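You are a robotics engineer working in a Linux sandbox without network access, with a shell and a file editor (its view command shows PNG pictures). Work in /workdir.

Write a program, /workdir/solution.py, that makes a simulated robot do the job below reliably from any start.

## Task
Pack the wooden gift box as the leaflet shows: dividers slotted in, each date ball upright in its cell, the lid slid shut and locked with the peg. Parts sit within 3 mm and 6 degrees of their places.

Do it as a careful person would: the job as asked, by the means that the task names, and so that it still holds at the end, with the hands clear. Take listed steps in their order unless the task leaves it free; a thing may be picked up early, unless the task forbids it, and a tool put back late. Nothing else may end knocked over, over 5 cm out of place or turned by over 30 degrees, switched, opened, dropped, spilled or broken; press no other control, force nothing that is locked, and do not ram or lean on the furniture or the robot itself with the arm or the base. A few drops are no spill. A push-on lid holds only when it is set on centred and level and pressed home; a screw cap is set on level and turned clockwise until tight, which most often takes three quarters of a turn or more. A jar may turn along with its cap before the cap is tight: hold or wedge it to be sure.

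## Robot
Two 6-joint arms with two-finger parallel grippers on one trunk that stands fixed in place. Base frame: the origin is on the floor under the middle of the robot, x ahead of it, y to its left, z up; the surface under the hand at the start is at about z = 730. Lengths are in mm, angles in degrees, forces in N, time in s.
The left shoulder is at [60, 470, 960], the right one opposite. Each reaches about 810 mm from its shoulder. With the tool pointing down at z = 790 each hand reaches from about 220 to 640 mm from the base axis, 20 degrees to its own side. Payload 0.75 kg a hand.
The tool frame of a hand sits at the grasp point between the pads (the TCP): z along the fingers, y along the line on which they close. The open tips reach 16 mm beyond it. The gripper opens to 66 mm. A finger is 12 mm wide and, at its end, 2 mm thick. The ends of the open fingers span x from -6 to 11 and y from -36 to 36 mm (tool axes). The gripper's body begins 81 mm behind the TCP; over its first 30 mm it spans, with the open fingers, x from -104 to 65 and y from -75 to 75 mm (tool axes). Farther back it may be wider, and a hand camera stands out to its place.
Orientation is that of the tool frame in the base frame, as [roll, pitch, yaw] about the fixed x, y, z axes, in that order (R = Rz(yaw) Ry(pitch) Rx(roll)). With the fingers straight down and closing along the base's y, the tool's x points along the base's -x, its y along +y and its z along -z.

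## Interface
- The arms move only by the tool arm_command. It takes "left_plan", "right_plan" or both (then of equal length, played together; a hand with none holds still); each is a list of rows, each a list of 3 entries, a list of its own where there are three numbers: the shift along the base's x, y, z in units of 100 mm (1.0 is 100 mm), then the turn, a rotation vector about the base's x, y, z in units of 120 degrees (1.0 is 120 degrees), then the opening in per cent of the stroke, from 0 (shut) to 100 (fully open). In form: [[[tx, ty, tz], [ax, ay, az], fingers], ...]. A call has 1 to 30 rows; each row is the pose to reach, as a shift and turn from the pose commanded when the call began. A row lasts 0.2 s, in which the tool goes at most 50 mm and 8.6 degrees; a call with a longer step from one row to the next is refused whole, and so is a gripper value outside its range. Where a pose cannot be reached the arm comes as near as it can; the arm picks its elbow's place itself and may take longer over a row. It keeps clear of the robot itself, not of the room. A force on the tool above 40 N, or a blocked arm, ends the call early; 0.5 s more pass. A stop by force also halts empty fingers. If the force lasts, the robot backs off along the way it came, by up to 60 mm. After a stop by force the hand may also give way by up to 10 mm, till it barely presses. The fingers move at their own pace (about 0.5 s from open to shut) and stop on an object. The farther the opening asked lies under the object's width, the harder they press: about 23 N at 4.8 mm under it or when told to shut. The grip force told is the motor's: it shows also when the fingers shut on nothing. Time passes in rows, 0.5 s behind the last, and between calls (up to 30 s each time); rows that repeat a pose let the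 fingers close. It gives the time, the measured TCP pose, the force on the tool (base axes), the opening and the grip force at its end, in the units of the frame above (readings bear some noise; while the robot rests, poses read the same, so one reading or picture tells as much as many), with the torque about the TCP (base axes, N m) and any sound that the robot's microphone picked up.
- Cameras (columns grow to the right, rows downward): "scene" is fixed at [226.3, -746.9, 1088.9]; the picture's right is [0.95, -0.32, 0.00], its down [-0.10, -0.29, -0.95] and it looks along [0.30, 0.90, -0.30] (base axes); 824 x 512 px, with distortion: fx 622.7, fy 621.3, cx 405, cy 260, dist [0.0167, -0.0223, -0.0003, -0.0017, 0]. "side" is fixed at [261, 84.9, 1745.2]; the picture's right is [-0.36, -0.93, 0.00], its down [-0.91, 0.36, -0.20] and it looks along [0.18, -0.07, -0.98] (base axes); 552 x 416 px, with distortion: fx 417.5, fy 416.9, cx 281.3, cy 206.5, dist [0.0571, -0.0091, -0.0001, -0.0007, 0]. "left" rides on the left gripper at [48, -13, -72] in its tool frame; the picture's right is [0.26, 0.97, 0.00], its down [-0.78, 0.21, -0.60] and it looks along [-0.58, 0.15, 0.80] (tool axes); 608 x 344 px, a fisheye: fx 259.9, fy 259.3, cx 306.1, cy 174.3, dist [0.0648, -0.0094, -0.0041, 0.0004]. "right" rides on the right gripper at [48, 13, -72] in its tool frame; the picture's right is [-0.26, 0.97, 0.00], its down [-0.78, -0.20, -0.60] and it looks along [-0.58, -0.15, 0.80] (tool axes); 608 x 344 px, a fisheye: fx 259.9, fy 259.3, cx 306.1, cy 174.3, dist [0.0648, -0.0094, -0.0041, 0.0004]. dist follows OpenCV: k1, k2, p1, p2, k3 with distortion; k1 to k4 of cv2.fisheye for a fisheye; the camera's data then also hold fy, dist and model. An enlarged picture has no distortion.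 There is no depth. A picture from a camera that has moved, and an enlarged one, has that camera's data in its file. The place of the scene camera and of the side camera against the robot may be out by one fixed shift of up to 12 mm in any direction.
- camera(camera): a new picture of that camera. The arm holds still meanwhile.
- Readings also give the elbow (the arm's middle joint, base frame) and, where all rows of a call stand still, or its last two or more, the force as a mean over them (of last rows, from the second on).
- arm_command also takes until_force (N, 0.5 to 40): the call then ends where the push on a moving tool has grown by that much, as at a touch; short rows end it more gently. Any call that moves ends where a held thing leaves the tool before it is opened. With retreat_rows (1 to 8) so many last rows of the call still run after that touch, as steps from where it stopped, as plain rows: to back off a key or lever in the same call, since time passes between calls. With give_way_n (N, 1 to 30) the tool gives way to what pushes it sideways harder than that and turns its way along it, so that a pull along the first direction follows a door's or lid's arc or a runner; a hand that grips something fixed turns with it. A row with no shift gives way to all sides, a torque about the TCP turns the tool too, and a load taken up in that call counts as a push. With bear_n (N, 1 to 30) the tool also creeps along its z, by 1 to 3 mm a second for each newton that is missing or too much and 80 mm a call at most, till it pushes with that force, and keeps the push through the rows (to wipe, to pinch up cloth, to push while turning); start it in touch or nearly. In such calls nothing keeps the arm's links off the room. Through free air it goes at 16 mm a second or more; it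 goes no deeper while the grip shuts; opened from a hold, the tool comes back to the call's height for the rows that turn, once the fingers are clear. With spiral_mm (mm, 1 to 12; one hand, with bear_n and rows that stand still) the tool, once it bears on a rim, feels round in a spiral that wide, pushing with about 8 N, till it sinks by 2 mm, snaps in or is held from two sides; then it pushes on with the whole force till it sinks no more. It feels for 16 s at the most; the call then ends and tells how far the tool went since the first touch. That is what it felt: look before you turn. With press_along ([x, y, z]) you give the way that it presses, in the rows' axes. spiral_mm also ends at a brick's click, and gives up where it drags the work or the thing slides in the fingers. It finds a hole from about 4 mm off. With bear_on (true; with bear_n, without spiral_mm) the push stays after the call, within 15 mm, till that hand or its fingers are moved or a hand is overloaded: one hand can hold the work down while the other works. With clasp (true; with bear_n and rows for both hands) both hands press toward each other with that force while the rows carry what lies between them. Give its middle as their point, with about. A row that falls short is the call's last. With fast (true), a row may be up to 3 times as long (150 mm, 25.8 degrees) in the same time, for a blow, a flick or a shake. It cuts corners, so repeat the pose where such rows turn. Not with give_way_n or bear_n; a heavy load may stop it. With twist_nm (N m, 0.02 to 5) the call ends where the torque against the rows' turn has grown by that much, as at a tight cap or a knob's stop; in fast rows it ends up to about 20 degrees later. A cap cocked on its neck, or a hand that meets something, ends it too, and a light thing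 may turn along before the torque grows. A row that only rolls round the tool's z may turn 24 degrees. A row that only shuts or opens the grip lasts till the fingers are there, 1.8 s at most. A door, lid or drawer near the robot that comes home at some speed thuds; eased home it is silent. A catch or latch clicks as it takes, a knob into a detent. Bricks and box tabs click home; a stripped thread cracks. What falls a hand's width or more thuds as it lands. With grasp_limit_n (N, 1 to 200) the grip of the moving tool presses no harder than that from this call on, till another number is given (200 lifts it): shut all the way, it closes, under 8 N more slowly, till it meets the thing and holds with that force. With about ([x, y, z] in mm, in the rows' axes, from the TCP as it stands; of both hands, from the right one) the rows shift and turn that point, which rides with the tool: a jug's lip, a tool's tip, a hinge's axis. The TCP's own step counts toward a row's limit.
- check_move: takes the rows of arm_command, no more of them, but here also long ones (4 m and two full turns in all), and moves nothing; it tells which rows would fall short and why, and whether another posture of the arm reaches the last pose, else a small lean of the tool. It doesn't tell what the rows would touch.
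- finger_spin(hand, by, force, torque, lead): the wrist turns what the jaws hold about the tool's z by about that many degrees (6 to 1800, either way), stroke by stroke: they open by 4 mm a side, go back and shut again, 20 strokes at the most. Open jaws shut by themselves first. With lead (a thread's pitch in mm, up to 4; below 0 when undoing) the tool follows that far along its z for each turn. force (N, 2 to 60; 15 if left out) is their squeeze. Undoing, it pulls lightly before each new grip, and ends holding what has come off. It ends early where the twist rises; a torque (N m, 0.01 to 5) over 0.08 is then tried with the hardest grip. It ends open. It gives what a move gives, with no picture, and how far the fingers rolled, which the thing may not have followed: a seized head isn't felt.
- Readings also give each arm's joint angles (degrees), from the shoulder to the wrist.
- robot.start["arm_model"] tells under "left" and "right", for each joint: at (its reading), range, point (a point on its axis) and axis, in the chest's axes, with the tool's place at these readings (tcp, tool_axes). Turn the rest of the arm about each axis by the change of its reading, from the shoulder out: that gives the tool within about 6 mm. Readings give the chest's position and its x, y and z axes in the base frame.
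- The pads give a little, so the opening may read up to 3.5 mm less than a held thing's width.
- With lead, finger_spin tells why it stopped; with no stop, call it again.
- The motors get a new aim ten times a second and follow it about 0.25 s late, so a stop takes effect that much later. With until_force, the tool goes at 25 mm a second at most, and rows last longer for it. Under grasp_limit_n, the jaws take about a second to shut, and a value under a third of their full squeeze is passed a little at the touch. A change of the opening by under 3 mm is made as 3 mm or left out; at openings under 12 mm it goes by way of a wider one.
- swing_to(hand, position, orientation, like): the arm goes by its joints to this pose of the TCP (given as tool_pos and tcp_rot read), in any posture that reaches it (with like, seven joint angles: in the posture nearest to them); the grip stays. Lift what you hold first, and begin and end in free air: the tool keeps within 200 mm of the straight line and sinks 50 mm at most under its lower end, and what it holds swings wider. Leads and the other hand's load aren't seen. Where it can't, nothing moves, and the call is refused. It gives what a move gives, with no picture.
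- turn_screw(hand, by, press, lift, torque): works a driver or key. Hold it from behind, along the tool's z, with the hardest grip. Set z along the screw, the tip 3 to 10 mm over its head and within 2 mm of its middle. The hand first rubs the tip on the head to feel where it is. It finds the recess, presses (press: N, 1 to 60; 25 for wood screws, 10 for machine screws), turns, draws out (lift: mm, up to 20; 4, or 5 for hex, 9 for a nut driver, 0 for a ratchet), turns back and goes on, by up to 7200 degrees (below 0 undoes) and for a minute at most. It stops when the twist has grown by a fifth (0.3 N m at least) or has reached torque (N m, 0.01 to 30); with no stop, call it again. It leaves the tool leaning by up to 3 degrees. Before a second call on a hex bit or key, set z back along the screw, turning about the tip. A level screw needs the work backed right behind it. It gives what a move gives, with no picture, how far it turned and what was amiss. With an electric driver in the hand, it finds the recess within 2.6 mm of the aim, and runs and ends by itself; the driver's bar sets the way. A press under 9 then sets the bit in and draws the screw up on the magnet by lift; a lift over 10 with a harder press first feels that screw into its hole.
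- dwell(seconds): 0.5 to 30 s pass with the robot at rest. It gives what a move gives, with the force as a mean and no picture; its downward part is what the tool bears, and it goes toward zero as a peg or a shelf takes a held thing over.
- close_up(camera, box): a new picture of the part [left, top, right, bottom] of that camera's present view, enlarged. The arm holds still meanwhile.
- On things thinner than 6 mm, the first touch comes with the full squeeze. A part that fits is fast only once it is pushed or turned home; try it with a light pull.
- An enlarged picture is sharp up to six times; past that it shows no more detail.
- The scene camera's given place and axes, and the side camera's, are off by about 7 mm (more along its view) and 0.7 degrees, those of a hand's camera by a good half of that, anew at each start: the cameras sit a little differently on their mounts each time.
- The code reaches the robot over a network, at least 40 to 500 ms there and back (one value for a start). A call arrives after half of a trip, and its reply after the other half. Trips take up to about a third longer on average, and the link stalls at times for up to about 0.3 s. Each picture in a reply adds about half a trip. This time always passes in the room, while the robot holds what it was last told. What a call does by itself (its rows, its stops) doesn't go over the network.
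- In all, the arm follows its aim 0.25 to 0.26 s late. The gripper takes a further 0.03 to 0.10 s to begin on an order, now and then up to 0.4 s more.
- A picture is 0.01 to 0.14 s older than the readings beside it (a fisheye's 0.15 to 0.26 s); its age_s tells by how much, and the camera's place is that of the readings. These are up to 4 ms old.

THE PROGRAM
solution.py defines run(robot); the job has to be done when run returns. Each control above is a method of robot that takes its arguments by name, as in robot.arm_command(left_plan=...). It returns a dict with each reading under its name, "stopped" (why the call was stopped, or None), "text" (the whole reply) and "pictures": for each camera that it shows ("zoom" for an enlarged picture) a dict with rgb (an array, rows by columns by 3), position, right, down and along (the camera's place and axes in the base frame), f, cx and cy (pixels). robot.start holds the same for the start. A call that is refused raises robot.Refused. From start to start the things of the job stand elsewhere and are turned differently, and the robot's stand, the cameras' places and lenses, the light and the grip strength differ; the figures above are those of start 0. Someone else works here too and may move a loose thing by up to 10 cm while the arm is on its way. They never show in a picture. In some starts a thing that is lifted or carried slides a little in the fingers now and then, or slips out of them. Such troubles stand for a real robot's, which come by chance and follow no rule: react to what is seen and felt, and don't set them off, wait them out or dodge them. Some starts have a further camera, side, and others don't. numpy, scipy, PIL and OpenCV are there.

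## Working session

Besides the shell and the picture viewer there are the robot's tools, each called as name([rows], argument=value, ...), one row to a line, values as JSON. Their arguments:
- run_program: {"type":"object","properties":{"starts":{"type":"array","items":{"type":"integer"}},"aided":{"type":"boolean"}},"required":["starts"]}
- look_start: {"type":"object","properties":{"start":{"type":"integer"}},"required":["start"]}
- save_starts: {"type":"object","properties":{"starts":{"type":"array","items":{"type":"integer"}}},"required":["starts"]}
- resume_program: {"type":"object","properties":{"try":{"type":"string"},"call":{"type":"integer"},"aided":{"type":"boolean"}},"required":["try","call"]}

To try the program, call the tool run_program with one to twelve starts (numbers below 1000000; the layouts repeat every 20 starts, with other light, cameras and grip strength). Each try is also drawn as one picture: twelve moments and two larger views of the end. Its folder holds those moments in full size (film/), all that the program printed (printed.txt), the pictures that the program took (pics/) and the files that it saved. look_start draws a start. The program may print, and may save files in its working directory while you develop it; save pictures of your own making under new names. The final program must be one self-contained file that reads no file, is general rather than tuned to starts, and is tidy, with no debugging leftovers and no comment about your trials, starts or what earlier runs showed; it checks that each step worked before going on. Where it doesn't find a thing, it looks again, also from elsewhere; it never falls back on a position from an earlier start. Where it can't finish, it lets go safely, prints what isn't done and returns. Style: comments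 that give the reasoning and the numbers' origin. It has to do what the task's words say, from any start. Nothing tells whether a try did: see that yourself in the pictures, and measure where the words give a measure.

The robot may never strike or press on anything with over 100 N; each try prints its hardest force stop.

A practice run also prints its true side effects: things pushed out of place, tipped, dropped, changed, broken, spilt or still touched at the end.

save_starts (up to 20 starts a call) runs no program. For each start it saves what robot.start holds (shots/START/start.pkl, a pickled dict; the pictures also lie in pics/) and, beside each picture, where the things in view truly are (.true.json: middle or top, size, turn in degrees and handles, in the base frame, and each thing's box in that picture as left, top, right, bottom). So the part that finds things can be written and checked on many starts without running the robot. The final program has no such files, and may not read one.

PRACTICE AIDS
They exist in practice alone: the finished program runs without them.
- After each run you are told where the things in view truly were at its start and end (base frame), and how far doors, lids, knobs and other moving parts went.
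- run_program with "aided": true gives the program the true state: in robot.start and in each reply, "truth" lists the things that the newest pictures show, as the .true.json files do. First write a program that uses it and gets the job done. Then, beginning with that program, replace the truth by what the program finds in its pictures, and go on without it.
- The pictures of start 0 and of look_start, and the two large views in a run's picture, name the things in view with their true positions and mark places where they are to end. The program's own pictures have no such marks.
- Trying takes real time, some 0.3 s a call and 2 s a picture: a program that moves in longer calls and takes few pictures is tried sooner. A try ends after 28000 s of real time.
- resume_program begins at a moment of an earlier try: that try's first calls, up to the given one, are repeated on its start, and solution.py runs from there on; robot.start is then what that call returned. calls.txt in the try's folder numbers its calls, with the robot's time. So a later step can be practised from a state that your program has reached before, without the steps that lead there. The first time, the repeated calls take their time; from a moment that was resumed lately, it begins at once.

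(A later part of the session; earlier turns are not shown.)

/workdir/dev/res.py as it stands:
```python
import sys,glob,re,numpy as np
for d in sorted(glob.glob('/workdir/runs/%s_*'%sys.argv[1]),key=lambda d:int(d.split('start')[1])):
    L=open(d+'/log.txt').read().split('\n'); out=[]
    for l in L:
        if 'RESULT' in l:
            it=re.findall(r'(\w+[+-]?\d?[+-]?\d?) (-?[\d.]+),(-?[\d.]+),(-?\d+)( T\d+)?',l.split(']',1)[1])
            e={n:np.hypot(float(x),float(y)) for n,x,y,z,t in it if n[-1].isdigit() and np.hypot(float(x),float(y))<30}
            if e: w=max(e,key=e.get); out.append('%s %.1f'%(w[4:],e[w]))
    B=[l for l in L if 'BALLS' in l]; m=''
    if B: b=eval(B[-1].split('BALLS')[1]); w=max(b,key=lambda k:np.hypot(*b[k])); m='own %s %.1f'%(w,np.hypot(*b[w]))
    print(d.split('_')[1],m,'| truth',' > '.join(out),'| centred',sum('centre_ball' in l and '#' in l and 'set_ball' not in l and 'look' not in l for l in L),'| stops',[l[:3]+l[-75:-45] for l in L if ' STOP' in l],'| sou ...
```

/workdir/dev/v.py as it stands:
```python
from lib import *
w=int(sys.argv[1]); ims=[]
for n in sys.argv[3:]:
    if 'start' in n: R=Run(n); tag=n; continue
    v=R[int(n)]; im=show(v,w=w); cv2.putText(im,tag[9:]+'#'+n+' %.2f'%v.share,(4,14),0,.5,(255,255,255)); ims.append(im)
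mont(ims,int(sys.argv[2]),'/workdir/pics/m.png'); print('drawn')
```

run_program(starts=[4,10,13,14,15,16,17,18,19,20], aided=true)

```text
start 4: the program ran to its end; ended at 1460 s after 841 calls; force stops 1, the hardest at 40 N; side effects: none; picture: runs/024_start4/film.png
truly, at the start (base frame, mm): wooden gift box middle [535.0, 20.0, 757.0], turned -99.0 degrees; long divider middle [403.0, 321.0, 752.0], turned -95.0 degrees; short divider middle [340.0, 327.0, 752.0], turned -95.0 degrees; long divider middle [435.0, 318.0, 752.0], turned -95.0 degrees; short divider middle [371.0, 324.0, 752.0], turned -95.0 degrees; coconut date ball middle [431.0, -158.0, 756.0], turned -89.0 degrees; coconut date ball middle [432.0, -228.0, 756.0], turned -89.0 degrees; coconut date ball middle [434.0, -298.0, 756.0], turned -89.0 degrees; pistachio date ball middle [506.0, -157.0, 756.0], turned -89.0 degrees; pistachio date ball middle [507.0, -227.0, 756.0], turned -89.0 degrees; pistachio date ball middle [509.0, -297.0, 756.0], turned -89.0 degrees; cocoa date ball middle [581.0, -156.0, 756.0], turned -89.0 degrees; cocoa date ball middle [582.0, -226.0, 756.0], turned -89.0 degrees; cocoa date ball middle [584.0, -296.0, 756.0], turned -89.0 degrees; sliding window lid middle [554.0, 307.0, 757.0], turned -95.0 degrees; brass peg middle [369.0, -315.0, 760.0], turned -89.0 degrees
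truly, at the end (base frame, mm): wooden gift box middle [369.0, 17.0, 757.0], turned -93.0 degrees; long divider middle [395.0, 14.0, 748.0], turned -93.0 degrees; short divider middle [367.0, -15.0, 748.0], turned -3.0 degrees; long divider middle [343.0, 17.0, 748.0], turned -93.0 degrees; short divider middle [371.0, 44.0, 748.0], turned -3.0 degrees; coconut date ball middle [313.0, -41.0, 752.0], turned -70.0 degrees; coconut date ball middle [369.0, 16.0, 752.0], turned -118.0 degrees; coconut date ball middle [424.0, 71.0, 752.0], turned -85.0 degrees; pistachio date ball middle [422.0, 13.0, 752.0], turned -128.0 degrees; pistachio date ball middle [366.0, -44.0, 752.0], turned -23.0 degrees; pistachio date ball middle [319.0, 77.0, 752.0], turned -91.0 degrees; cocoa date ball middle [372.0, 74.0, 752.0], turned -80.0 degrees; cocoa date ball middle [316.0, 17.0, 752.0], turned -112.0 degrees; cocoa date ball middle [419.0, -47.0, 752.0], turned -138.0 degrees; sliding window lid middle [370.0, 20.0, 783.0], turned -93.0 degrees; brass peg middle [322.0, 116.0, 784.0], turned -80.0 degrees
Trouble with a short divider: the box turns along with the divider.
Trouble with a short divider: the box turns along with the divider.
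Trouble with a pistachio ball: the pistachio ball isn't seen where it should be.
Trouble with checking the balls: the left arm was stopped: stopped in row 7 (left hand): the force on the tool passed its limit at 40 N (the readings are from after the stop); the commanded pose is now the measured one.

start 10: the program ran to its end; ended at 862 s after 556 calls; force stops 0; side effects: none; picture: runs/024_start10/film.png
truly, at the start (base frame, mm): wooden gift box middle [537.0, 31.0, 757.0], turned -93.0 degrees; long divider middle [408.0, 307.0, 752.0], turned -89.0 degrees; short divider middle [344.0, 306.0, 752.0], turned -89.0 degrees; long divider middle [440.0, 307.0, 752.0], turned -89.0 degrees; short divider middle [376.0, 306.0, 752.0], turned -89.0 degrees; coconut date ball middle [450.0, -133.0, 756.0], turned -92.0 degrees; coconut date ball middle [448.0, -203.0, 756.0], turned -92.0 degrees; coconut date ball middle [446.0, -273.0, 756.0], turned -92.0 degrees; pistachio date ball middle [525.0, -136.0, 756.0], turned -92.0 degrees; pistachio date ball middle [523.0, -206.0, 756.0], turned -92.0 degrees; pistachio date ball middle [521.0, -276.0, 756.0], turned -92.0 degrees; cocoa date ball middle [600.0, -138.0, 756.0], turned -92.0 degrees; cocoa date ball middle [598.0, -208.0, 756.0], turned -92.0 degrees; cocoa date ball middle [596.0, -278.0, 756.0], turned -92.0 degrees; sliding window lid middle [559.0, 309.0, 757.0], turned -89.0 degrees; brass peg middle [380.0, -286.0, 760.0], turned -92.0 degrees
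truly, at the end (base frame, mm): wooden gift box middle [373.0, 28.0, 757.0], turned -90.0 degrees; long divider middle [400.0, 26.0, 748.0], turned -90.0 degrees; short divider middle [373.0, -4.0, 748.0], turned 0.0 degrees; long divider middle [347.0, 26.0, 748.0], turned -90.0 degrees; short divider middle [374.0, 56.0, 748.0], turned 0.0 degrees; coconut date ball middle [320.0, -32.0, 752.0], turned -93.0 degrees; coconut date ball middle [373.0, 26.0, 752.0], turned -126.0 degrees; coconut date ball middle [427.0, 85.0, 752.0], turned -88.0 degrees; pistachio date ball middle [427.0, 26.0, 752.0], turned -136.0 degrees; pistachio date ball middle [374.0, -34.0, 752.0], turned -32.0 degrees; pistachio date ball middle [320.0, 85.0, 752.0], turned -110.0 degrees; cocoa date ball middle [373.0, 84.0, 752.0], turned -75.0 degrees; cocoa date ball middle [320.0, 26.0, 752.0], turned -117.0 degrees; cocoa date ball middle [426.0, -34.0, 752.0], turned -109.0 degrees; sliding window lid middle [373.0, 31.0, 783.0], turned -90.0 degrees; brass peg middle [321.0, 124.0, 784.0], turned -105.0 degrees
Trouble with a pistachio ball: the pistachio ball isn't seen where it should be.

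start 13: the program ran to its end; ended at 1030 s after 617 calls; force stops 0; side effects: none; picture: runs/024_start13/film.png
truly, at the start (base frame, mm): wooden gift box middle [519.0, 34.0, 757.0], turned -99.0 degrees; long divider middle [408.0, 299.0, 752.0], turned -92.0 degrees; short divider middle [344.0, 300.0, 752.0], turned -92.0 degrees; long divider middle [440.0, 298.0, 752.0], turned -92.0 degrees; short divider middle [376.0, 299.0, 752.0], turned -92.0 degrees; coconut date ball middle [447.0, -157.0, 756.0], turned -86.0 degrees; coconut date ball middle [452.0, -227.0, 756.0], turned -86.0 degrees; coconut date ball middle [458.0, -297.0, 756.0], turned -86.0 degrees; pistachio date ball middle [522.0, -151.0, 756.0], turned -86.0 degrees; pistachio date ball middle [527.0, -221.0, 756.0], turned -86.0 degrees; pistachio date ball middle [533.0, -291.0, 756.0], turned -86.0 degrees; cocoa date ball middle [596.0, -146.0, 756.0], turned -86.0 degrees; cocoa date ball middle [602.0, -215.0, 756.0], turned -86.0 degrees; cocoa date ball middle [607.0, -285.0, 756.0], turned -86.0 degrees; sliding window lid middle [559.0, 295.0, 757.0], turned -92.0 degrees; brass peg middle [394.0, -317.0, 760.0], turned -86.0 degrees
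truly, at the end (base frame, mm): wooden gift box middle [382.0, 26.0, 757.0], turned -90.0 degrees; long divider middle [356.0, 23.0, 748.0], turned -90.0 degrees; short divider middle [382.0, 53.0, 748.0], turned 0.0 degrees; long divider middle [409.0, 23.0, 748.0], turned -90.0 degrees; short divider middle [382.0, -6.0, 748.0], turned 0.0 degrees; coconut date ball middle [330.0, -35.0, 752.0], turned -85.0 degrees; coconut date ball middle [383.0, 24.0, 752.0], turned -117.0 degrees; coconut date ball middle [436.0, 83.0, 752.0], turned -80.0 degrees; pistachio date ball middle [436.0, 23.0, 752.0], turned -131.0 degrees; pistachio date ball middle [383.0, -35.0, 752.0], turned -23.0 degrees; pistachio date ball middle [331.0, 83.0, 752.0], turned -98.0 degrees; cocoa date ball middle [383.0, 82.0, 752.0], turned -77.0 degrees; cocoa date ball middle [330.0, 23.0, 752.0], turned -108.0 degrees; cocoa date ball middle [434.0, -34.0, 752.0], turned -106.0 degrees; sliding window lid middle [382.0, 29.0, 783.0], turned -90.0 degrees; brass peg middle [329.0, 121.0, 784.0], turned -83.0 degrees
Trouble with a short divider: the divider doesn't go down between the walls.

start 14: the program ran to its end; ended at 835 s after 539 calls; force stops 0; side effects: none; picture: runs/024_start14/film.png
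truly, at the start (base frame, mm): wooden gift box middle [522.0, 66.0, 757.0], turned -80.0 degrees; long divider middle [408.0, 326.0, 752.0], turned -91.0 degrees; short divider middle [344.0, 327.0, 752.0], turned -91.0 degrees; long divider middle [440.0, 326.0, 752.0], turned -91.0 degrees; short divider middle [376.0, 326.0, 752.0], turned -91.0 degrees; coconut date ball middle [439.0, -135.0, 756.0], turned -93.0 degrees; coconut date ball middle [435.0, -205.0, 756.0], turned -93.0 degrees; coconut date ball middle [432.0, -275.0, 756.0], turned -93.0 degrees; pistachio date ball middle [514.0, -139.0, 756.0], turned -93.0 degrees; pistachio date ball middle [510.0, -209.0, 756.0], turned -93.0 degrees; pistachio date ball middle [507.0, -279.0, 756.0], turned -93.0 degrees; cocoa date ball middle [589.0, -143.0, 756.0], turned -93.0 degrees; cocoa date ball middle [585.0, -213.0, 756.0], turned -93.0 degrees; cocoa date ball middle [581.0, -283.0, 756.0], turned -93.0 degrees; sliding window lid middle [559.0, 325.0, 757.0], turned -91.0 degrees; brass peg middle [366.0, -286.0, 760.0], turned -93.0 degrees
truly, at the end (base frame, mm): wooden gift box middle [372.0, 31.0, 757.0], turned -89.0 degrees; long divider middle [399.0, 28.0, 748.0], turned -89.0 degrees; short divider middle [373.0, -2.0, 748.0], turned 1.0 degrees; long divider middle [345.0, 28.0, 748.0], turned -89.0 degrees; short divider middle [372.0, 58.0, 748.0], turned 1.0 degrees; coconut date ball middle [320.0, -32.0, 752.0], turned -94.0 degrees; coconut date ball middle [373.0, 28.0, 752.0], turned -128.0 degrees; coconut date ball middle [425.0, 88.0, 752.0], turned -89.0 degrees; pistachio date ball middle [426.0, 28.0, 752.0], turned -139.0 degrees; pistachio date ball middle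 [373.0, -32.0, 752.0], turned -32.0 degrees; pistachio date ball middle [317.0, 86.0, 752.0], turned -95.0 degrees; cocoa date ball middle [372.0, 87.0, 752.0], turned -84.0 degrees; cocoa date ball middle [320.0, 27.0, 752.0], turned -118.0 degrees; cocoa date ball middle [426.0, -30.0, 752.0], turned -151.0 degrees; sliding window lid middle [372.0, 33.0, 783.0], turned -89.0 degrees; brass peg middle [318.0, 126.0, 784.0], turned -100.0 degrees

start 15: the program ran to its end; ended at 839 s after 591 calls; force stops 0; side effects: none; picture: runs/024_start15/film.png
truly, at the start (base frame, mm): wooden gift box middle [539.0, 28.0, 757.0], turned -100.0 degrees; long divider middle [404.0, 315.0, 752.0], turned -87.0 degrees; short divider middle [340.0, 313.0, 752.0], turned -87.0 degrees; long divider middle [436.0, 317.0, 752.0], turned -87.0 degrees; short divider middle [372.0, 314.0, 752.0], turned -87.0 degrees; coconut date ball middle [426.0, -152.0, 756.0], turned -90.0 degrees; coconut date ball middle [426.0, -222.0, 756.0], turned -90.0 degrees; coconut date ball middle [426.0, -292.0, 756.0], turned -90.0 degrees; pistachio date ball middle [501.0, -153.0, 756.0], turned -90.0 degrees; pistachio date ball middle [501.0, -223.0, 756.0], turned -90.0 degrees; pistachio date ball middle [501.0, -293.0, 756.0], turned -90.0 degrees; cocoa date ball middle [576.0, -153.0, 756.0], turned -90.0 degrees; cocoa date ball middle [576.0, -223.0, 756.0], turned -90.0 degrees; cocoa date ball middle [576.0, -293.0, 756.0], turned -90.0 degrees; sliding window lid middle [555.0, 322.0, 757.0], turned -87.0 degrees; brass peg middle [361.0, -307.0, 760.0], turned -90.0 degrees
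truly, at the end (base frame, mm): wooden gift box middle [381.0, 36.0, 757.0], turned -89.0 degrees; long divider middle [408.0, 34.0, 748.0], turned -89.0 degrees; short divider middle [381.0, 63.0, 748.0], turned 1.0 degrees; long divider middle [355.0, 33.0, 748.0], turned -89.0 degrees; short divider middle [382.0, 4.0, 748.0], turned 1.0 degrees; coconut date ball middle [330.0, -26.0, 752.0], turned -92.0 degrees; coconut date ball middle [381.0, 34.0, 752.0], turned -125.0 degrees; coconut date ball middle [433.0, 95.0, 752.0], turned -87.0 degrees; pistachio date ball middle [434.0, 35.0, 752.0], turned -136.0 degrees; pistachio date ball middle [383.0, -26.0, 752.0], turned -30.0 degrees; pistachio date ball middle [327.0, 92.0, 752.0], turned -101.0 degrees; cocoa date ball middle [380.0, 93.0, 752.0], turned -70.0 degrees; cocoa date ball middle [328.0, 33.0, 752.0], turned -115.0 degrees; cocoa date ball middle [436.0, -23.0, 752.0], turned -109.0 degrees; sliding window lid middle [381.0, 39.0, 783.0], turned -88.0 degrees; brass peg middle [326.0, 130.0, 784.0], turned -93.0 degrees
Trouble with a coconut ball: the right arm was stopped: stopped in row 7 (right hand): the held thing left the tool; the commanded pose is now the measured one.

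start 16: the program ran to its end; ended at 883 s after 599 calls; force stops 0; side effects: none; picture: runs/024_start16/film.png
truly, at the start (base frame, mm): wooden gift box middle [509.0, 62.0, 757.0], turned -96.0 degrees; long divider middle [412.0, 311.0, 752.0], turned -88.0 degrees; short divider middle [348.0, 308.0, 752.0], turned -88.0 degrees; long divider middle [444.0, 312.0, 752.0], turned -88.0 degrees; short divider middle [380.0, 309.0, 752.0], turned -88.0 degrees; coconut date ball middle [436.0, -146.0, 756.0], turned -92.0 degrees; coconut date ball middle [433.0, -216.0, 756.0], turned -92.0 degrees; coconut date ball middle [431.0, -286.0, 756.0], turned -92.0 degrees; pistachio date ball middle [511.0, -148.0, 756.0], turned -92.0 degrees; pistachio date ball middle [508.0, -218.0, 756.0], turned -92.0 degrees; pistachio date ball middle [506.0, -288.0, 756.0], turned -92.0 degrees; cocoa date ball middle [586.0, -151.0, 756.0], turned -92.0 degrees; cocoa date ball middle [583.0, -221.0, 756.0], turned -92.0 degrees; cocoa date ball middle [581.0, -291.0, 756.0], turned -92.0 degrees; sliding window lid middle [563.0, 318.0, 757.0], turned -88.0 degrees; brass peg middle [365.0, -298.0, 760.0], turned -92.0 degrees
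truly, at the end (base frame, mm): wooden gift box middle [382.0, 27.0, 757.0], turned -89.0 degrees; long divider middle [409.0, 25.0, 748.0], turned -89.0 degrees; short divider middle [382.0, 54.0, 748.0], turned 1.0 degrees; long divider middle [356.0, 24.0, 748.0], turned -89.0 degrees; short divider middle [383.0, -5.0, 748.0], turned 1.0 degrees; coconut date ball middle [330.0, -35.0, 752.0], turned -91.0 degrees; coconut date ball middle [383.0, 24.0, 752.0], turned -127.0 degrees; coconut date ball middle [435.0, 85.0, 752.0], turned -83.0 degrees; pistachio date ball middle [435.0, 25.0, 752.0], turned -137.0 degrees; pistachio date ball middle [383.0, -35.0, 752.0], turned -30.0 degrees; pistachio date ball middle [328.0, 83.0, 752.0], turned -92.0 degrees; cocoa date ball middle [380.0, 83.0, 752.0], turned -88.0 degrees; cocoa date ball middle [328.0, 22.0, 752.0], turned -117.0 degrees; cocoa date ball middle [437.0, -34.0, 752.0], turned -149.0 degrees; sliding window lid middle [382.0, 30.0, 783.0], turned -89.0 degrees; brass peg middle [327.0, 121.0, 784.0], turned -110.0 degrees
Trouble with a coconut ball: the right arm was stopped: stopped in row 6 (right hand): the held thing left the tool; the commanded pose is now the measured one.

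start 17: the program ran to its end; ended at 899 s after 542 calls; force stops 0; side effects: none; picture: runs/024_start17/film.png
truly, at the start (base frame, mm): wooden gift box middle [497.0, 79.0, 757.0], turned -91.0 degrees; long divider middle [403.0, 326.0, 752.0], turned -90.0 degrees; short divider middle [339.0, 326.0, 752.0], turned -90.0 degrees; long divider middle [435.0, 326.0, 752.0], turned -90.0 degrees; short divider middle [371.0, 326.0, 752.0], turned -90.0 degrees; coconut date ball middle [426.0, -156.0, 756.0], turned -91.0 degrees; coconut date ball middle [425.0, -226.0, 756.0], turned -91.0 degrees; coconut date ball middle [424.0, -296.0, 756.0], turned -91.0 degrees; pistachio date ball middle [501.0, -157.0, 756.0], turned -91.0 degrees; pistachio date ball middle [500.0, -227.0, 756.0], turned -91.0 degrees; pistachio date ball middle [499.0, -297.0, 756.0], turned -91.0 degrees; cocoa date ball middle [576.0, -158.0, 756.0], turned -91.0 degrees; cocoa date ball middle [575.0, -228.0, 756.0], turned -91.0 degrees; cocoa date ball middle [574.0, -298.0, 756.0], turned -91.0 degrees; sliding window lid middle [554.0, 326.0, 757.0], turned -90.0 degrees; brass peg middle [359.0, -310.0, 760.0], turned -91.0 degrees
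truly, at the end (base frame, mm): wooden gift box middle [382.0, 30.0, 757.0], turned -88.0 degrees; long divider middle [409.0, 29.0, 748.0], turned -88.0 degrees; short divider middle [382.0, 57.0, 748.0], turned 2.0 degrees; long divider middle [356.0, 27.0, 748.0], turned -88.0 degrees; short divider middle [384.0, -1.0, 748.0], turned 2.0 degrees; coconut date ball middle [383.0, 28.0, 752.0], turned -130.0 degrees; coconut date ball middle [332.0, -34.0, 752.0], turned -83.0 degrees; coconut date ball middle [433.0, 90.0, 752.0], turned -83.0 degrees; pistachio date ball middle [437.0, 30.0, 752.0], turned -135.0 degrees; pistachio date ball middle [386.0, -31.0, 752.0], turned -35.0 degrees; pistachio date ball middle [328.0, 84.0, 752.0], turned -89.0 degrees; cocoa date ball middle [380.0, 86.0, 752.0], turned -79.0 degrees; cocoa date ball middle [330.0, 26.0, 752.0], turned -113.0 degrees; cocoa date ball middle [439.0, -28.0, 752.0], turned -106.0 degrees; sliding window lid middle [382.0, 33.0, 783.0], turned -87.0 degrees; brass peg middle [325.0, 124.0, 784.0], turned -96.0 degrees
Trouble with a pistachio ball: the pistachio ball isn't seen where it should be.

start 18: the program ran to its end; ended at 920 s after 622 calls; force stops 0; side effects: none; picture: runs/024_start18/film.png
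truly, at the start (base frame, mm): wooden gift box middle [533.0, 18.0, 757.0], turned -92.0 degrees; long divider middle [414.0, 270.0, 752.0], turned -86.0 degrees; short divider middle [350.0, 266.0, 752.0], turned -86.0 degrees; long divider middle [446.0, 272.0, 752.0], turned -86.0 degrees; short divider middle [382.0, 268.0, 752.0], turned -86.0 degrees; coconut date ball middle [445.0, -149.0, 756.0], turned -91.0 degrees; coconut date ball middle [444.0, -219.0, 756.0], turned -91.0 degrees; coconut date ball middle [443.0, -289.0, 756.0], turned -91.0 degrees; pistachio date ball middle [520.0, -150.0, 756.0], turned -91.0 degrees; pistachio date ball middle [519.0, -220.0, 756.0], turned -91.0 degrees; pistachio date ball middle [518.0, -290.0, 756.0], turned -91.0 degrees; cocoa date ball middle [595.0, -151.0, 756.0], turned -91.0 degrees; cocoa date ball middle [594.0, -221.0, 756.0], turned -91.0 degrees; cocoa date ball middle [593.0, -291.0, 756.0], turned -91.0 degrees; sliding window lid middle [565.0, 280.0, 757.0], turned -86.0 degrees; brass peg middle [377.0, -303.0, 760.0], turned -91.0 degrees
truly, at the end (base frame, mm): wooden gift box middle [383.0, 28.0, 757.0], turned -89.0 degrees; long divider middle [410.0, 26.0, 748.0], turned -89.0 degrees; short divider middle [384.0, -4.0, 748.0], turned 1.0 degrees; long divider middle [357.0, 26.0, 748.0], turned -89.0 degrees; short divider middle [383.0, 56.0, 748.0], turned 1.0 degrees; coconut date ball middle [330.0, -34.0, 752.0], turned -91.0 degrees; coconut date ball middle [384.0, 26.0, 752.0], turned -123.0 degrees; coconut date ball middle [436.0, 86.0, 752.0], turned -86.0 degrees; pistachio date ball middle [438.0, 26.0, 752.0], turned -135.0 degrees; pistachio date ball middle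 [384.0, -33.0, 752.0], turned -29.0 degrees; pistachio date ball middle [330.0, 85.0, 752.0], turned -102.0 degrees; cocoa date ball middle [384.0, 85.0, 752.0], turned -81.0 degrees; cocoa date ball middle [331.0, 27.0, 752.0], turned -115.0 degrees; cocoa date ball middle [438.0, -32.0, 752.0], turned -108.0 degrees; sliding window lid middle [383.0, 31.0, 783.0], turned -89.0 degrees; brass peg middle [328.0, 123.0, 784.0], turned -94.0 degrees
Trouble with fetching the box: the box isn't seen where it should be.
Trouble with a cocoa ball: the cocoa ball doesn't stand between the fingers.
Trouble with entering the lid: the lid doesn't stand between the fingers.
Trouble with entering the lid: the fingers didn't get the lid.

start 19: the program ran to its end; ended at 987 s after 619 calls; force stops 0; side effects: none; picture: runs/024_start19/film.png
truly, at the start (base frame, mm): wooden gift box middle [520.0, 31.0, 757.0], turned -90.0 degrees; long divider middle [401.0, 272.0, 752.0], turned -87.0 degrees; short divider middle [337.0, 268.0, 752.0], turned -87.0 degrees; long divider middle [433.0, 274.0, 752.0], turned -87.0 degrees; short divider middle [369.0, 270.0, 752.0], turned -87.0 degrees; coconut date ball middle [447.0, -136.0, 756.0], turned -96.0 degrees; coconut date ball middle [440.0, -205.0, 756.0], turned -96.0 degrees; coconut date ball middle [434.0, -275.0, 756.0], turned -96.0 degrees; pistachio date ball middle [522.0, -143.0, 756.0], turned -96.0 degrees; pistachio date ball middle [515.0, -213.0, 756.0], turned -96.0 degrees; pistachio date ball middle [508.0, -283.0, 756.0], turned -96.0 degrees; cocoa date ball middle [597.0, -151.0, 756.0], turned -96.0 degrees; cocoa date ball middle [590.0, -220.0, 756.0], turned -96.0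 degrees; cocoa date ball middle [583.0, -290.0, 756.0], turned -96.0 degrees; sliding window lid middle [552.0, 281.0, 757.0], turned -87.0 degrees; brass peg middle [367.0, -284.0, 760.0], turned -96.0 degrees
truly, at the end (base frame, mm): wooden gift box middle [377.0, 22.0, 757.0], turned -89.0 degrees; long divider middle [351.0, 19.0, 748.0], turned -89.0 degrees; short divider middle [378.0, 49.0, 748.0], turned 1.0 degrees; long divider middle [404.0, 20.0, 748.0], turned -89.0 degrees; short divider middle [378.0, -11.0, 748.0], turned 0.0 degrees; coconut date ball middle [325.0, -40.0, 752.0], turned -95.0 degrees; coconut date ball middle [379.0, 20.0, 752.0], turned -131.0 degrees; coconut date ball middle [430.0, 78.0, 752.0], turned -92.0 degrees; pistachio date ball middle [432.0, 20.0, 752.0], turned -141.0 degrees; pistachio date ball middle [378.0, -39.0, 752.0], turned -35.0 degrees; pistachio date ball middle [324.0, 78.0, 752.0], turned -118.0 degrees; cocoa date ball middle [378.0, 77.0, 752.0], turned -87.0 degrees; cocoa date ball middle [326.0, 18.0, 752.0], turned -121.0 degrees; cocoa date ball middle [432.0, -39.0, 752.0], turned -113.0 degrees; sliding window lid middle [378.0, 25.0, 783.0], turned -89.0 degrees; brass peg middle [324.0, 117.0, 784.0], turned -101.0 degrees

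start 20: the program ran to its end; ended at 956 s after 610 calls; force stops 0; side effects: none; picture: runs/024_start20/film.png
truly, at the start (base frame, mm): wooden gift box middle [487.0, 41.0, 757.0], turned -94.0 degrees; long divider middle [408.0, 293.0, 752.0], turned -85.0 degrees; short divider middle [344.0, 287.0, 752.0], turned -85.0 degrees; long divider middle [440.0, 296.0, 752.0], turned -85.0 degrees; short divider middle [376.0, 290.0, 752.0], turned -85.0 degrees; coconut date ball middle [420.0, -154.0, 756.0], turned -88.0 degrees; coconut date ball middle [423.0, -224.0, 756.0], turned -88.0 degrees; coconut date ball middle [425.0, -294.0, 756.0], turned -88.0 degrees; pistachio date ball middle [495.0, -151.0, 756.0], turned -88.0 degrees; pistachio date ball middle [498.0, -221.0, 756.0], turned -88.0 degrees; pistachio date ball middle [500.0, -291.0, 756.0], turned -88.0 degrees; cocoa date ball middle [570.0, -148.0, 756.0], turned -88.0 degrees; cocoa date ball middle [573.0, -218.0, 756.0], turned -88.0 degrees; cocoa date ball middle [575.0, -288.0, 756.0], turned -88.0 degrees; sliding window lid middle [558.0, 307.0, 757.0], turned -85.0 degrees; brass peg middle [361.0, -311.0, 760.0], turned -88.0 degrees
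truly, at the end (base frame, mm): wooden gift box middle [376.0, 28.0, 757.0], turned -89.0 degrees; long divider middle [350.0, 25.0, 748.0], turned -88.0 degrees; short divider middle [376.0, 56.0, 748.0], turned 1.0 degrees; long divider middle [403.0, 26.0, 748.0], turned -89.0 degrees; short divider middle [377.0, -4.0, 748.0], turned 1.0 degrees; coconut date ball middle [325.0, -33.0, 752.0], turned -86.0 degrees; coconut date ball middle [377.0, 27.0, 752.0], turned -121.0 degrees; coconut date ball middle [428.0, 87.0, 752.0], turned -79.0 degrees; pistachio date ball middle [430.0, 27.0, 752.0], turned -126.0 degrees; pistachio date ball middle [377.0, -34.0, 752.0], turned -26.0 degrees; pistachio date ball middle [321.0, 83.0, 752.0], turned -87.0 degrees; cocoa date ball middle [376.0, 84.0, 752.0], turned -78.0 degrees; cocoa date ball middle [323.0, 25.0, 752.0], turned -112.0 degrees; cocoa date ball middle [431.0, -32.0, 752.0], turned -146.0 degrees; sliding window lid middle [376.0, 31.0, 783.0], turned -88.0 degrees; brass peg middle [321.0, 122.0, 784.0], turned -89.0 degrees
Trouble with a coconut ball: the coconut ball isn't seen where it should be.
Trouble with entering the lid: the left arm was stopped: stopped in row 6 (left hand): the held thing left the tool; the commanded pose is now the measured one.
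```

```bash
cd /workdir; python3 dev/res.py 024; python3 dev/a24.py 024; for s in 4 13 15 16 18 20; do echo == $s; grep -n "PRINT" runs/024_start$s/log.txt | cut -c1-120; done; grep -c "seat_divider" runs/024*/log.txt | tr '\n' ' '
```

```text
start4 own (0, -1) 1.3 | truth +0+0 1.5 > +0+0 1.5 | centred 11 | stops ['549adings are from after the stop'] | sounds 0
start10 own (0, -1) 1.3 | truth +0-1 2.1 > -1-1 1.5 | centred 2 | stops [] | sounds 0
start13 own (1, -1) 1.8 | truth +1-1 2.7 > -1+1 2.1 | centred 1 | stops [] | sounds 0
start14 own (-1, 1) 1.7 | truth -1+0 2.0 > +1+0 1.7 | centred 1 | stops [] | sounds 0
start15 own (1, -1) 1.3 | truth -1-1 1.9 > +1-1 1.8 | centred 2 | stops ['185): the held thing left the too'] | sounds 0
start16 own (-1, 0) 1.6 | truth -1+0 1.9 > -1+0 1.9 | centred 1 | stops ['251): the held thing left the too'] | sounds 0
start17 own (1, -1) 1.4 | truth +1+0 1.9 > +1-1 2.4 | centred 1 | stops [] | sounds 0
start18 own (1, 0) 1.6 | truth +1-1 2.5 > -1+0 2.6 | centred 0 | stops [] | sounds 0
start19 own (0, -1) 1.5 | truth +0+0 2.5 > +0+1 2.5 | centred 1 | stops [] | sounds 0
start20 own (-1, -1) 1.6 | truth -1-1 2.5 > +0+0 1.8 | centred 0 | stops ['502): the held thing left the too'] | sounds 0
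_start10 worst true 1.4
_start13 worst true 2.1
_start14 worst true 1.4
_start15 worst true 1.7
_start16 worst true 2.1
_start17 worst true 1.6
_start18 worst true 1.6
_start19 worst true 1.8
_start20 worst true 1.9
4_start4 worst true 1.2
(-1, -1) true [0.1 0.3] true-own [0.  0.1] sd [0.4 0.3]
(-1, 0) true [ 0.2 -0.1] true-own [ 0.  -0.3] sd [0.2 0.3]
(-1, 1) true [-0.1  0. ] true-own [ 0.2 -0.4] sd [0.2 0.3]
(0, -1) true [ 0.2 -0.2] true-own [ 0.1 -0.6] sd [0.5 0.3]
(0, 0) true [0.5 0.4] true-own [0.3 0.1] sd [0.4 0.4]
(0, 1) true [ 0.1 -0.3] true-own [ 0.2 -0.4] sd [0.4 0.2]
(1, -1) true [0.4 0.4] true-own [0.3 0.2] sd [0.3 0.3]
(1, 0) true [ 0.6 -0. ] true-own [0.4 0.7] sd [0.3 0.6]
(1, 1) true [0.2 0.5] true-own [-0.1  0.5] sd [0.3 0.3]
== 4
241:166 PRINT Trouble with a short divider: the box turns along with the divider.
268:192 PRINT Trouble with a short divider: the box turns along with the divider.
550:396 PRINT Trouble with a pistachio ball: the pistachio ball isn't seen where it should be.
748:549 PRINT Trouble with checking the balls: the left arm was stopped: stopped in row 7 (left hand): the force on the 
== 13
186:136 PRINT Trouble with a short divider: the divider doesn't go down between the walls.
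== 15
253:185 PRINT Trouble with a coconut ball: the right arm was stopped: stopped in row 7 (right hand): the held thing left
== 16
359:251 PRINT Trouble with a coconut ball: the right arm was stopped: stopped in row 6 (right hand): the held thing left
== 18
25:22 PRINT Trouble with fetching the box: the box isn't seen where it should be.
533:391 PRINT Trouble with a cocoa ball: the cocoa ball doesn't stand between the fingers.
679:497 PRINT Trouble with entering the lid: the lid doesn't stand between the fingers.
702:520 PRINT Trouble with entering the lid: the fingers didn't get the lid.
== 20
385:267 PRINT Trouble with a coconut ball: the coconut ball isn't seen where it should be.
706:502 PRINT Trouble with entering the lid: the left arm was stopped: stopped in row 6 (left hand): the held thing left
runs/024_start10/log.txt:12 runs/024_start13/log.txt:12 runs/024_start14/log.txt:18 runs/024_start15/log.txt:12 runs/024_start16/log.txt:12 runs/024_start17/log.txt:12 runs/024_start18/log.txt:12 runs/024_start19/log.txt:12 runs/024_start20/log.txt:12 runs/024_start4/log.txt:12 
```

```bash
cd /workdir && sed -n 205,241p runs/024_start4/log.txt | cut -c1-150; echo; sed -n 722,748p runs/024_start4/log.txt | cut -c1-150
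```

```text
142 #107 fit_divider<find_dividers short_divider 0.39 110 [ 1.7  0.4  0.7  0.   0.  -0. ] @ [467.1 319.8 740.6]
142 #108 fit_divider<find_dividers short_divider 0.00 0 [-0.  0.  0. -0. -0.  0.] @ [289. 170. 740.]
142 #109 fit_divider<find_dividers long_divider 0.00 0 [-0. -0. -0. -0. -0. -0.] @ [283.  127.4 740. ]
142 #110 fit_divider<find_dividers short_divider 0.24 32 [ 0.   3.5  0.2 -0.   0.  -0.4] @ [221.5 311.  740.2]
142 #111 fit_divider<find_dividers short_divider 0.27 13 [-0.  0.  0. -0. -0.  0.] @ [221.2 266.  740.2]
142 #112 fit_divider<find_dividers short_divider 0.08 11 [-0.1 -2.5 -0.2  0.2  0.  -1.5] @ [311.1 209.8 739.8]
142 #113 fit_divider<find_dividers short_divider 0.00 0 [ 0. -0. -0. -0. -0.  0.] @ [289.  170.6 739.8]
143   move l move<find [372.5 381.3 865. ] by 71.2 miss [ 1.2 -0.9  1.3] F [-0.6 -1.  -3. ]
144 #114 fit_divider<find short_divider 0.99 137 [-0.   0.   0.3 -1.2  0.  -0.1] @ [367.1 326.6 739. ]
144 #115 fit_divider<find short_divider 0.99 135 [-0.8 -0.2  0.4 -0.6  0.  -0. ] @ [367.3 326.7 739.4]
145   move l move<take [367.  323.8 811. ] by 79.5 miss [ 0.6 -0.3  1. ] F [-0.6 -0.1 -1.2]
146 #116 take<take_divider short_divider 0.95 198 [-0.1  0.7 -0.6  0.6 -0.   0. ] @ [366.6 326.7 739.4]
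147   move l move<take [366.5 323.7 765.4] by 46.6 miss [-1.3  0.3  0.1] F [-4.5  1.9 -2.2]
148   move l settle<take [366.5 323.7 765.4] by 1.3 miss [1.  0.1 0.5] F [-0.9 -0.9 -2.1]
149   move l settle<take [366.5 323.7 765.9] by 1.0 miss [-1.1  1.   0. ] F [ 1.3 -0.2 -1.4]
150   move l settle<take [366.5 323.7 765.9] by 1.5 miss [ 1.3 -1.1  0. ] F [ 3.9 -2.1 -0.7]
151   move l settle<take [366.5 323.7 766. ] by 1.7 miss [-0.2  0.5  0.2] F [-3.6  1.6 -2. ]
152 #117 take<take_divider short_divider 0.92 92 [ 0.3  0.1 -0.3 -0.   0.   0.1] @ [366.6 327.  739. ]
153 grip left 0 -> 2.0 32.5
154   move l move<rise [366.6 323.3 816.3] by 50.0 miss [ 1.7 -0.9  0.5] F [ 5.2 -2.4 -3.5]
155 #118 take_divider<add_divider short_divider 0.96 67 [-0.  -0.2  1.3 -0.2 -0.7  0.1] @ [368.6 326.1 790.7]
156   move l move<rise [368.3 322.5 836.8] by 20.0 miss [-1.3 -0.5  0.4] F [-3.8  1.  -1.5]
157   move l move<carry [379.6  65.  824.7] by 257.6 miss [-2.5  0.7 -1.5] F [-8.   9.1 -1.3]
158 #119 measure<drop_divider box 0.96 442 [-0.6  0.1 -0.7  0.2 -0.4 -0. ] @ [376.8  34.2 729.9]
158 #120 measure<drop_divider short_divider 0.99 72 [ 0.   0.2  0.5  0.1 -0.   0. ] @ [374.2  64.3 797.6]
159   move l move<settle [379.   64.9 819.6] by 4.2 miss [ 0.5 -1.6  0.3] F [ 0.9 -0.8  1. ]
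160   move l settle<drop_divider [379.   64.9 819.9] by 1.7 miss [ 1.2  0.3 -0.3] F [-0.7 -0.1 -0.3]
161   move l move<carry [379.2  65.  789.6] by 30.0 miss [-0.8  2.4 -2.2] F [-6.9  8.8 -1. ]
162   move l settle<drop_divider [379.2  65.  787.4] by 2.6 miss [-0.8 -0.6 -0.1] F [-1.1 -0.2  0.1]
163   move l settle<drop_divider [379.2  65.  787.3] by 1.0 miss [ 0.  -0.3  0.1] F [ 0.5 -0.3  1.5]
164 #121 measure<drop_divider box 0.90 287 [-0.1 -0.1  0.3  0.3 -0.4  0.1] @ [376.7  34.  730.2]
164 #122 measure<drop_divider short_divider 0.99 70 [-0.  0.  0.  0.  0. -0.] @ [376.4  63.2 761.9]
165   move l move<drop_divider [379.6  63.3 787.4] by 1.5 miss [ 1.  -2.8 -0. ] F [ 2.2 -4.4 -0.1]
166 #123 measure<drop_divider box 0.94 292 [-2.6 -1.3  0.1  0.1 -0.3 -5.4] @ [374.1  32.7 730.3]
166 #124 measure<drop_divider short_divider 0.34 23 [-0.   0.7 -0.3 -0.   0.4  0.6] @ [377.5  59.4 761.5]
166 #125 measure<drop_divider short_divider 0.99 66 [0.  0.1 0.6 0.  0.8 1.7] @ [377.5  59.9 762.4]
166 PRINT Trouble with a short divider: the box turns along with the divider.

534 BALLS {(1, 1): [-0.2, 0.8], (0, 0): [-0.1, 0.2], (-1, -1): [0.9, 0.2], (-1, 1): [-2.4, 0.8], (0, -1): [-0.8, -0.6], (1, 0): [0.2, 0.5], (1, -1): [
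534 STEP 16 checking the balls t=913
535   move r move<check_balls [ 440. -260.  900.] by 352.5 miss [ 1.  -0.5  5.3] F [-3.1 -1.1 -1.9]
536   move l move<see_balls [379.5 108.8 854.4] by 252.9 miss [-0.9 -2.4  1.7] F [ 1.1 -1.9  0.4]
537 #351 see_balls<check_balls box 0.90 1971 [ 1.7  1.1  0.3 -0.2  0.3 -0.1] @ [378.1  25.8 729.8]
537 #352 see_balls<check_balls pistachio_ball 0.52 42 [-3.9  0.8  0.  -0.   0.   0. ] @ [323.8  88.1 735.3]
537 #353 see_balls<check_balls cocoa_ball 0.61 51 [-0.4  0.7  0.  -0.  -0.  -0. ] @ [380.3  85.5 735. ]
537 #354 see_balls<check_balls coconut_ball 0.77 44 [-0.1  0.3  0.  -0.  -0.   0. ] @ [433.5  82.8 734.7]
538   move l move<see_balls [379.8  51.2 854.8] by 55.3 miss [-0.8  0.8  0.3] F [-3.2  3.1 -1.7]
539 #355 see_balls<check_balls box 0.93 2148 [ 0.4  0.4 -0.1 -0.2  0.4  0. ] @ [378.4  26.2 729.7]
539 #356 see_balls<check_balls cocoa_ball 0.52 43 [-0.1 -0.5  0.  -0.   0.  -0. ] @ [325.4  28.1 735.4]
539 #357 see_balls<check_balls coconut_ball 0.60 50 [-0.6  0.1  0.  -0.   0.  -0. ] @ [377.9  26.3 735. ]
539 #358 see_balls<check_balls pistachio_ball 0.49 41 [ 0.5 -1.4  0.   0.  -0.   0. ] @ [431.9  22.5 734.6]
540   move l move<see_balls [377.9  -7.3 854.8] by 59.2 miss [-1.3 -1.   0.6] F [ 2.5 -4.5  0.7]
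541 #359 see_balls<check_balls box 0.92 1660 [ 0.5  0.1  0.3 -0.   0.3  0.1] @ [379.   26.3 730. ]
541 #360 see_balls<check_balls coconut_ball 0.59 48 [ 0.9 -0.4  0.  -0.  -0.   0. ] @ [324.5 -30.9 735.6]
541 #361 see_balls<check_balls pistachio_ball 0.56 47 [-0.3  0.1  0.  -0.  -0.  -0. ] @ [376.3 -32.6 735.3]
541 #362 see_balls<check_balls cocoa_ball 0.55 46 [-0.   0.5  0.   0.  -0.  -0. ] @ [429.5 -34.4 735. ]
542   move r move<centre_ball [ 440. -260.  900.] by 5.5 miss [ 0.2 -0.4  1.6] F [-5.2 -3.9 -2.2]
543   move l move<centre_ball [329.1  87.1 837.5] by 108.1 miss [-0.8  0.6 -1.9] F [ 0.3 -2.  -1.3]
544   move l move<centre_ball [328.9  87.1 790.5] by 45.1 miss [ 1.  -1.   0.4] F [ 2.2 -3.7 -2.2]
545 #363 centre_ball<check_balls box 0.78 690 [-0.8 -0.8  0.2  0.3 -0.5 -0.3] @ [378.1  25.5 730.2]
546   move l move<settle [327.5  86.4 782.3] by 8.9 miss [ 0.9  1.2 -0.4] F [-3.2  6.8 -0.9]
547   move l settle<centre_ball [327.5  86.4 781.9] by 1.5 miss [0.6 0.3 0. ] F [-0.8  1.2 -0.4]
548   move l settle<centre_ball [327.5  86.4 781.9] by 0.7 miss [-0.2 -0.3  0.4] F [-4.8  7.6 -1.4]
549 STOP arm_command stopped in row 7 (left hand): the force on the tool passed its limit at 40 N (the readings are from after the stop); the commande
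549 PRINT Trouble with checking the balls: the left arm was stopped: stopped in row 7 (left hand): the force on the tool passed its limit at 40 N (the
```

```bash
cd /workdir && grep -n "BALLS\|RESULT\|TRUTHS" runs/024_start4/log.txt | sed -n '12,15p' | cut -c1-420; awk '$1>549 && $1<790' runs/024_start4/log.txt | grep "ball 0\.\|grip" | grep -v "see_balls.*\(cocoa\|coconut\)" | awk '{ if ($2=="grip") printf "[%s %s>%s] ", substr($3,1,1),$4,$6; else printf "%s:%s %s,%s(%s) ", $2,substr($3,1,5),$(NF-2),$(NF-1),$5 }' | cut -c1-3500; python3 dev/v.py 400 3 024_start4 352 363 121
```

```text
722:534 BALLS {(1, 1): [-0.2, 0.8], (0, 0): [-0.1, 0.2], (-1, -1): [0.9, 0.2], (-1, 1): [-2.4, 0.8], (0, -1): [-0.8, -0.6], (1, 0): [0.2, 0.5], (1, -1): [0.0, 0.6], (-1, 0): [0.1, -0.6], (0, 1): [-0.7, 0.3]}
749:550 TRUTHS [('wooden gift box', [376.0, 17.0, 757.0], -96.0, 0), ('long divider', [402.0, 12.0, 748.0], -96.0, 0), ('short divider', [373.0, -15.0, 748.0], -6.0, 0), ('long divider', [349.0, 17.0, 748.0], -96.0, 1), ('short divider', [379.0, 44.0, 748.0], -6.0, 0), ('coconut date ball', [318.0, -48.0, 752.0], -74.0, 0), ('coconut date ball', [380.0, 17.0, 752.0], -121.0, 0), ('coconut date ball', [435.0, 75.0, 75
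1016:757 TRUTHS [('wooden gift box', [369.0, 20.0, 757.0], -93.0, 0), ('long divider', [395.0, 17.0, 748.0], -93.0, 0), ('short divider', [367.0, -12.0, 748.0], -3.0, 0), ('long divider', [343.0, 19.0, 748.0], -93.0, 0), ('short divider', [370.0, 47.0, 748.0], -3.0, 0), ('coconut date ball', [313.0, -39.0, 752.0], -70.0, 0), ('coconut date ball', [369.0, 19.0, 752.0], -118.0, 0), ('coconut date ball', [424.0, 74.0, 7
1017:757 RESULT box [369.0, 20.0] -3.0 coco+0+0 0.1,1.5,0 | coco+0+1 -0.9,-0.5,0 | coco+1+1 -0.9,0.3,0 | coco+1-1 0.3,0.2,0 | coco-1+0 0.1,-0.3,0 | coco-1-1 0.2,-0.3,0 | lid 168.7,293.2,-26 | long -0.4,0.9,0 | long 0.6,0.1,0 | peg 70.8,-430.0,-24 | pist+0-1 0.2,0.4,0 | pist+1+0 0.1,1.3,0 | pist-1+1 -0.0,-0.2,0 | short -0.3,-0.1,0 | short -0.4,0.0,0
[l 48.6>41.6] [r 47.3>47.5] [l 66.0>65.7] [r 55.5>55.4] #366:see_b [313.9,92.5(0.56) #372:see_b 23.4,735.(0.50) #375:see_b [363.4,-32.4(0.20) [l 0>32.7] #379:set_b [314.,91.5(0.71) #381:set_b [314.8,89.8(0.56) [l 39>38.9] #383:set_b [314.5,90.1(0.47) [l 39>38.9] [l 0>31.0] #386:set_b [371.2,92.(0.57) #388:set_b [366.7,88.9(0.65) #390:set_b [366.9,89.1(0.59) [l 39>38.9] #392:set_b [366.8,88.6(0.57) [l 39>38.9] [l 0>32.0] #395:set_b [421.1,90.6(0.68) #397:set_b [419.1,86.4(0.65) #399:set_b 86.1,739.(0.68) [l 39>38.9] #401:set_b [419.8,86.4(0.64) [l 39>38.9] [l 0>31.7] #404:set_b [315.,31.3(0.49) #406:set_b [310.7,31.3(0.48) #408:set_b [311.2,31.6(0.53) [l 39>38.9] #410:set_b [311.6,32.3(0.48) [l 39>38.9] [l 0>32.3] #413:set_b [370.8,32.5(0.71) #415:set_b [364.6,31.4(0.73) [l 39>39.3] #417:set_b [364.9,31.1(0.53) [l 39>39.3] [l 0>32.3] #420:set_b [415.6,25.6(0.56) #422:set_b [417.4,27.9(0.63) [l 39>39.3] #424:set_b [417.5,28.2(0.53) [l 39>39.3] [r 0>32.0] #428:set_b [306.5,-39.2(0.71) #430:set_b -39.1,735.(0.62) #432:set_b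 [306.3,-38.7(0.62) [r 39>38.0] #434:set_b [307.4,-34.9(0.69) [r 39>38.0] [r 0>31.7] #437:set_b -44.5,734.(0.47) #439:set_b [360.5,-35.2(0.51) #441:set_b [362.3,-36.5(0.49) [r 39>38.6] #443:set_b [362.8,-36.2(0.30) [r 39>38.6] [r 0>31.7] #446:set_b [417.3,-45.6(0.60) #448:set_b [413.8,-46.8(0.47) #450:set_b [412.8,-44.1(0.51) [r 39>38.6] #452:set_b [411.9,-43.1(0.54) [r 39>38.6] #454:see_b [313.8,81.4(0.53) #460:see_b [416.8,15.6(0.46) #463:see_b [363.,-38.6(0.60) [r 0>32.3] #467:set_b [362.,-40.5(0.54) #469:set_b [361.9,-39.7(0.59) [r 39>38.6] #471:set_b [362.1,-39.7(0.48) [r 39>38.6] #473:see_b [314.6,82.2(0.56) #479:see_b [417.5,16.9(0.55) #482:see_b -37.8,735.(0.56) [l 0>13.2] 
drawn
```

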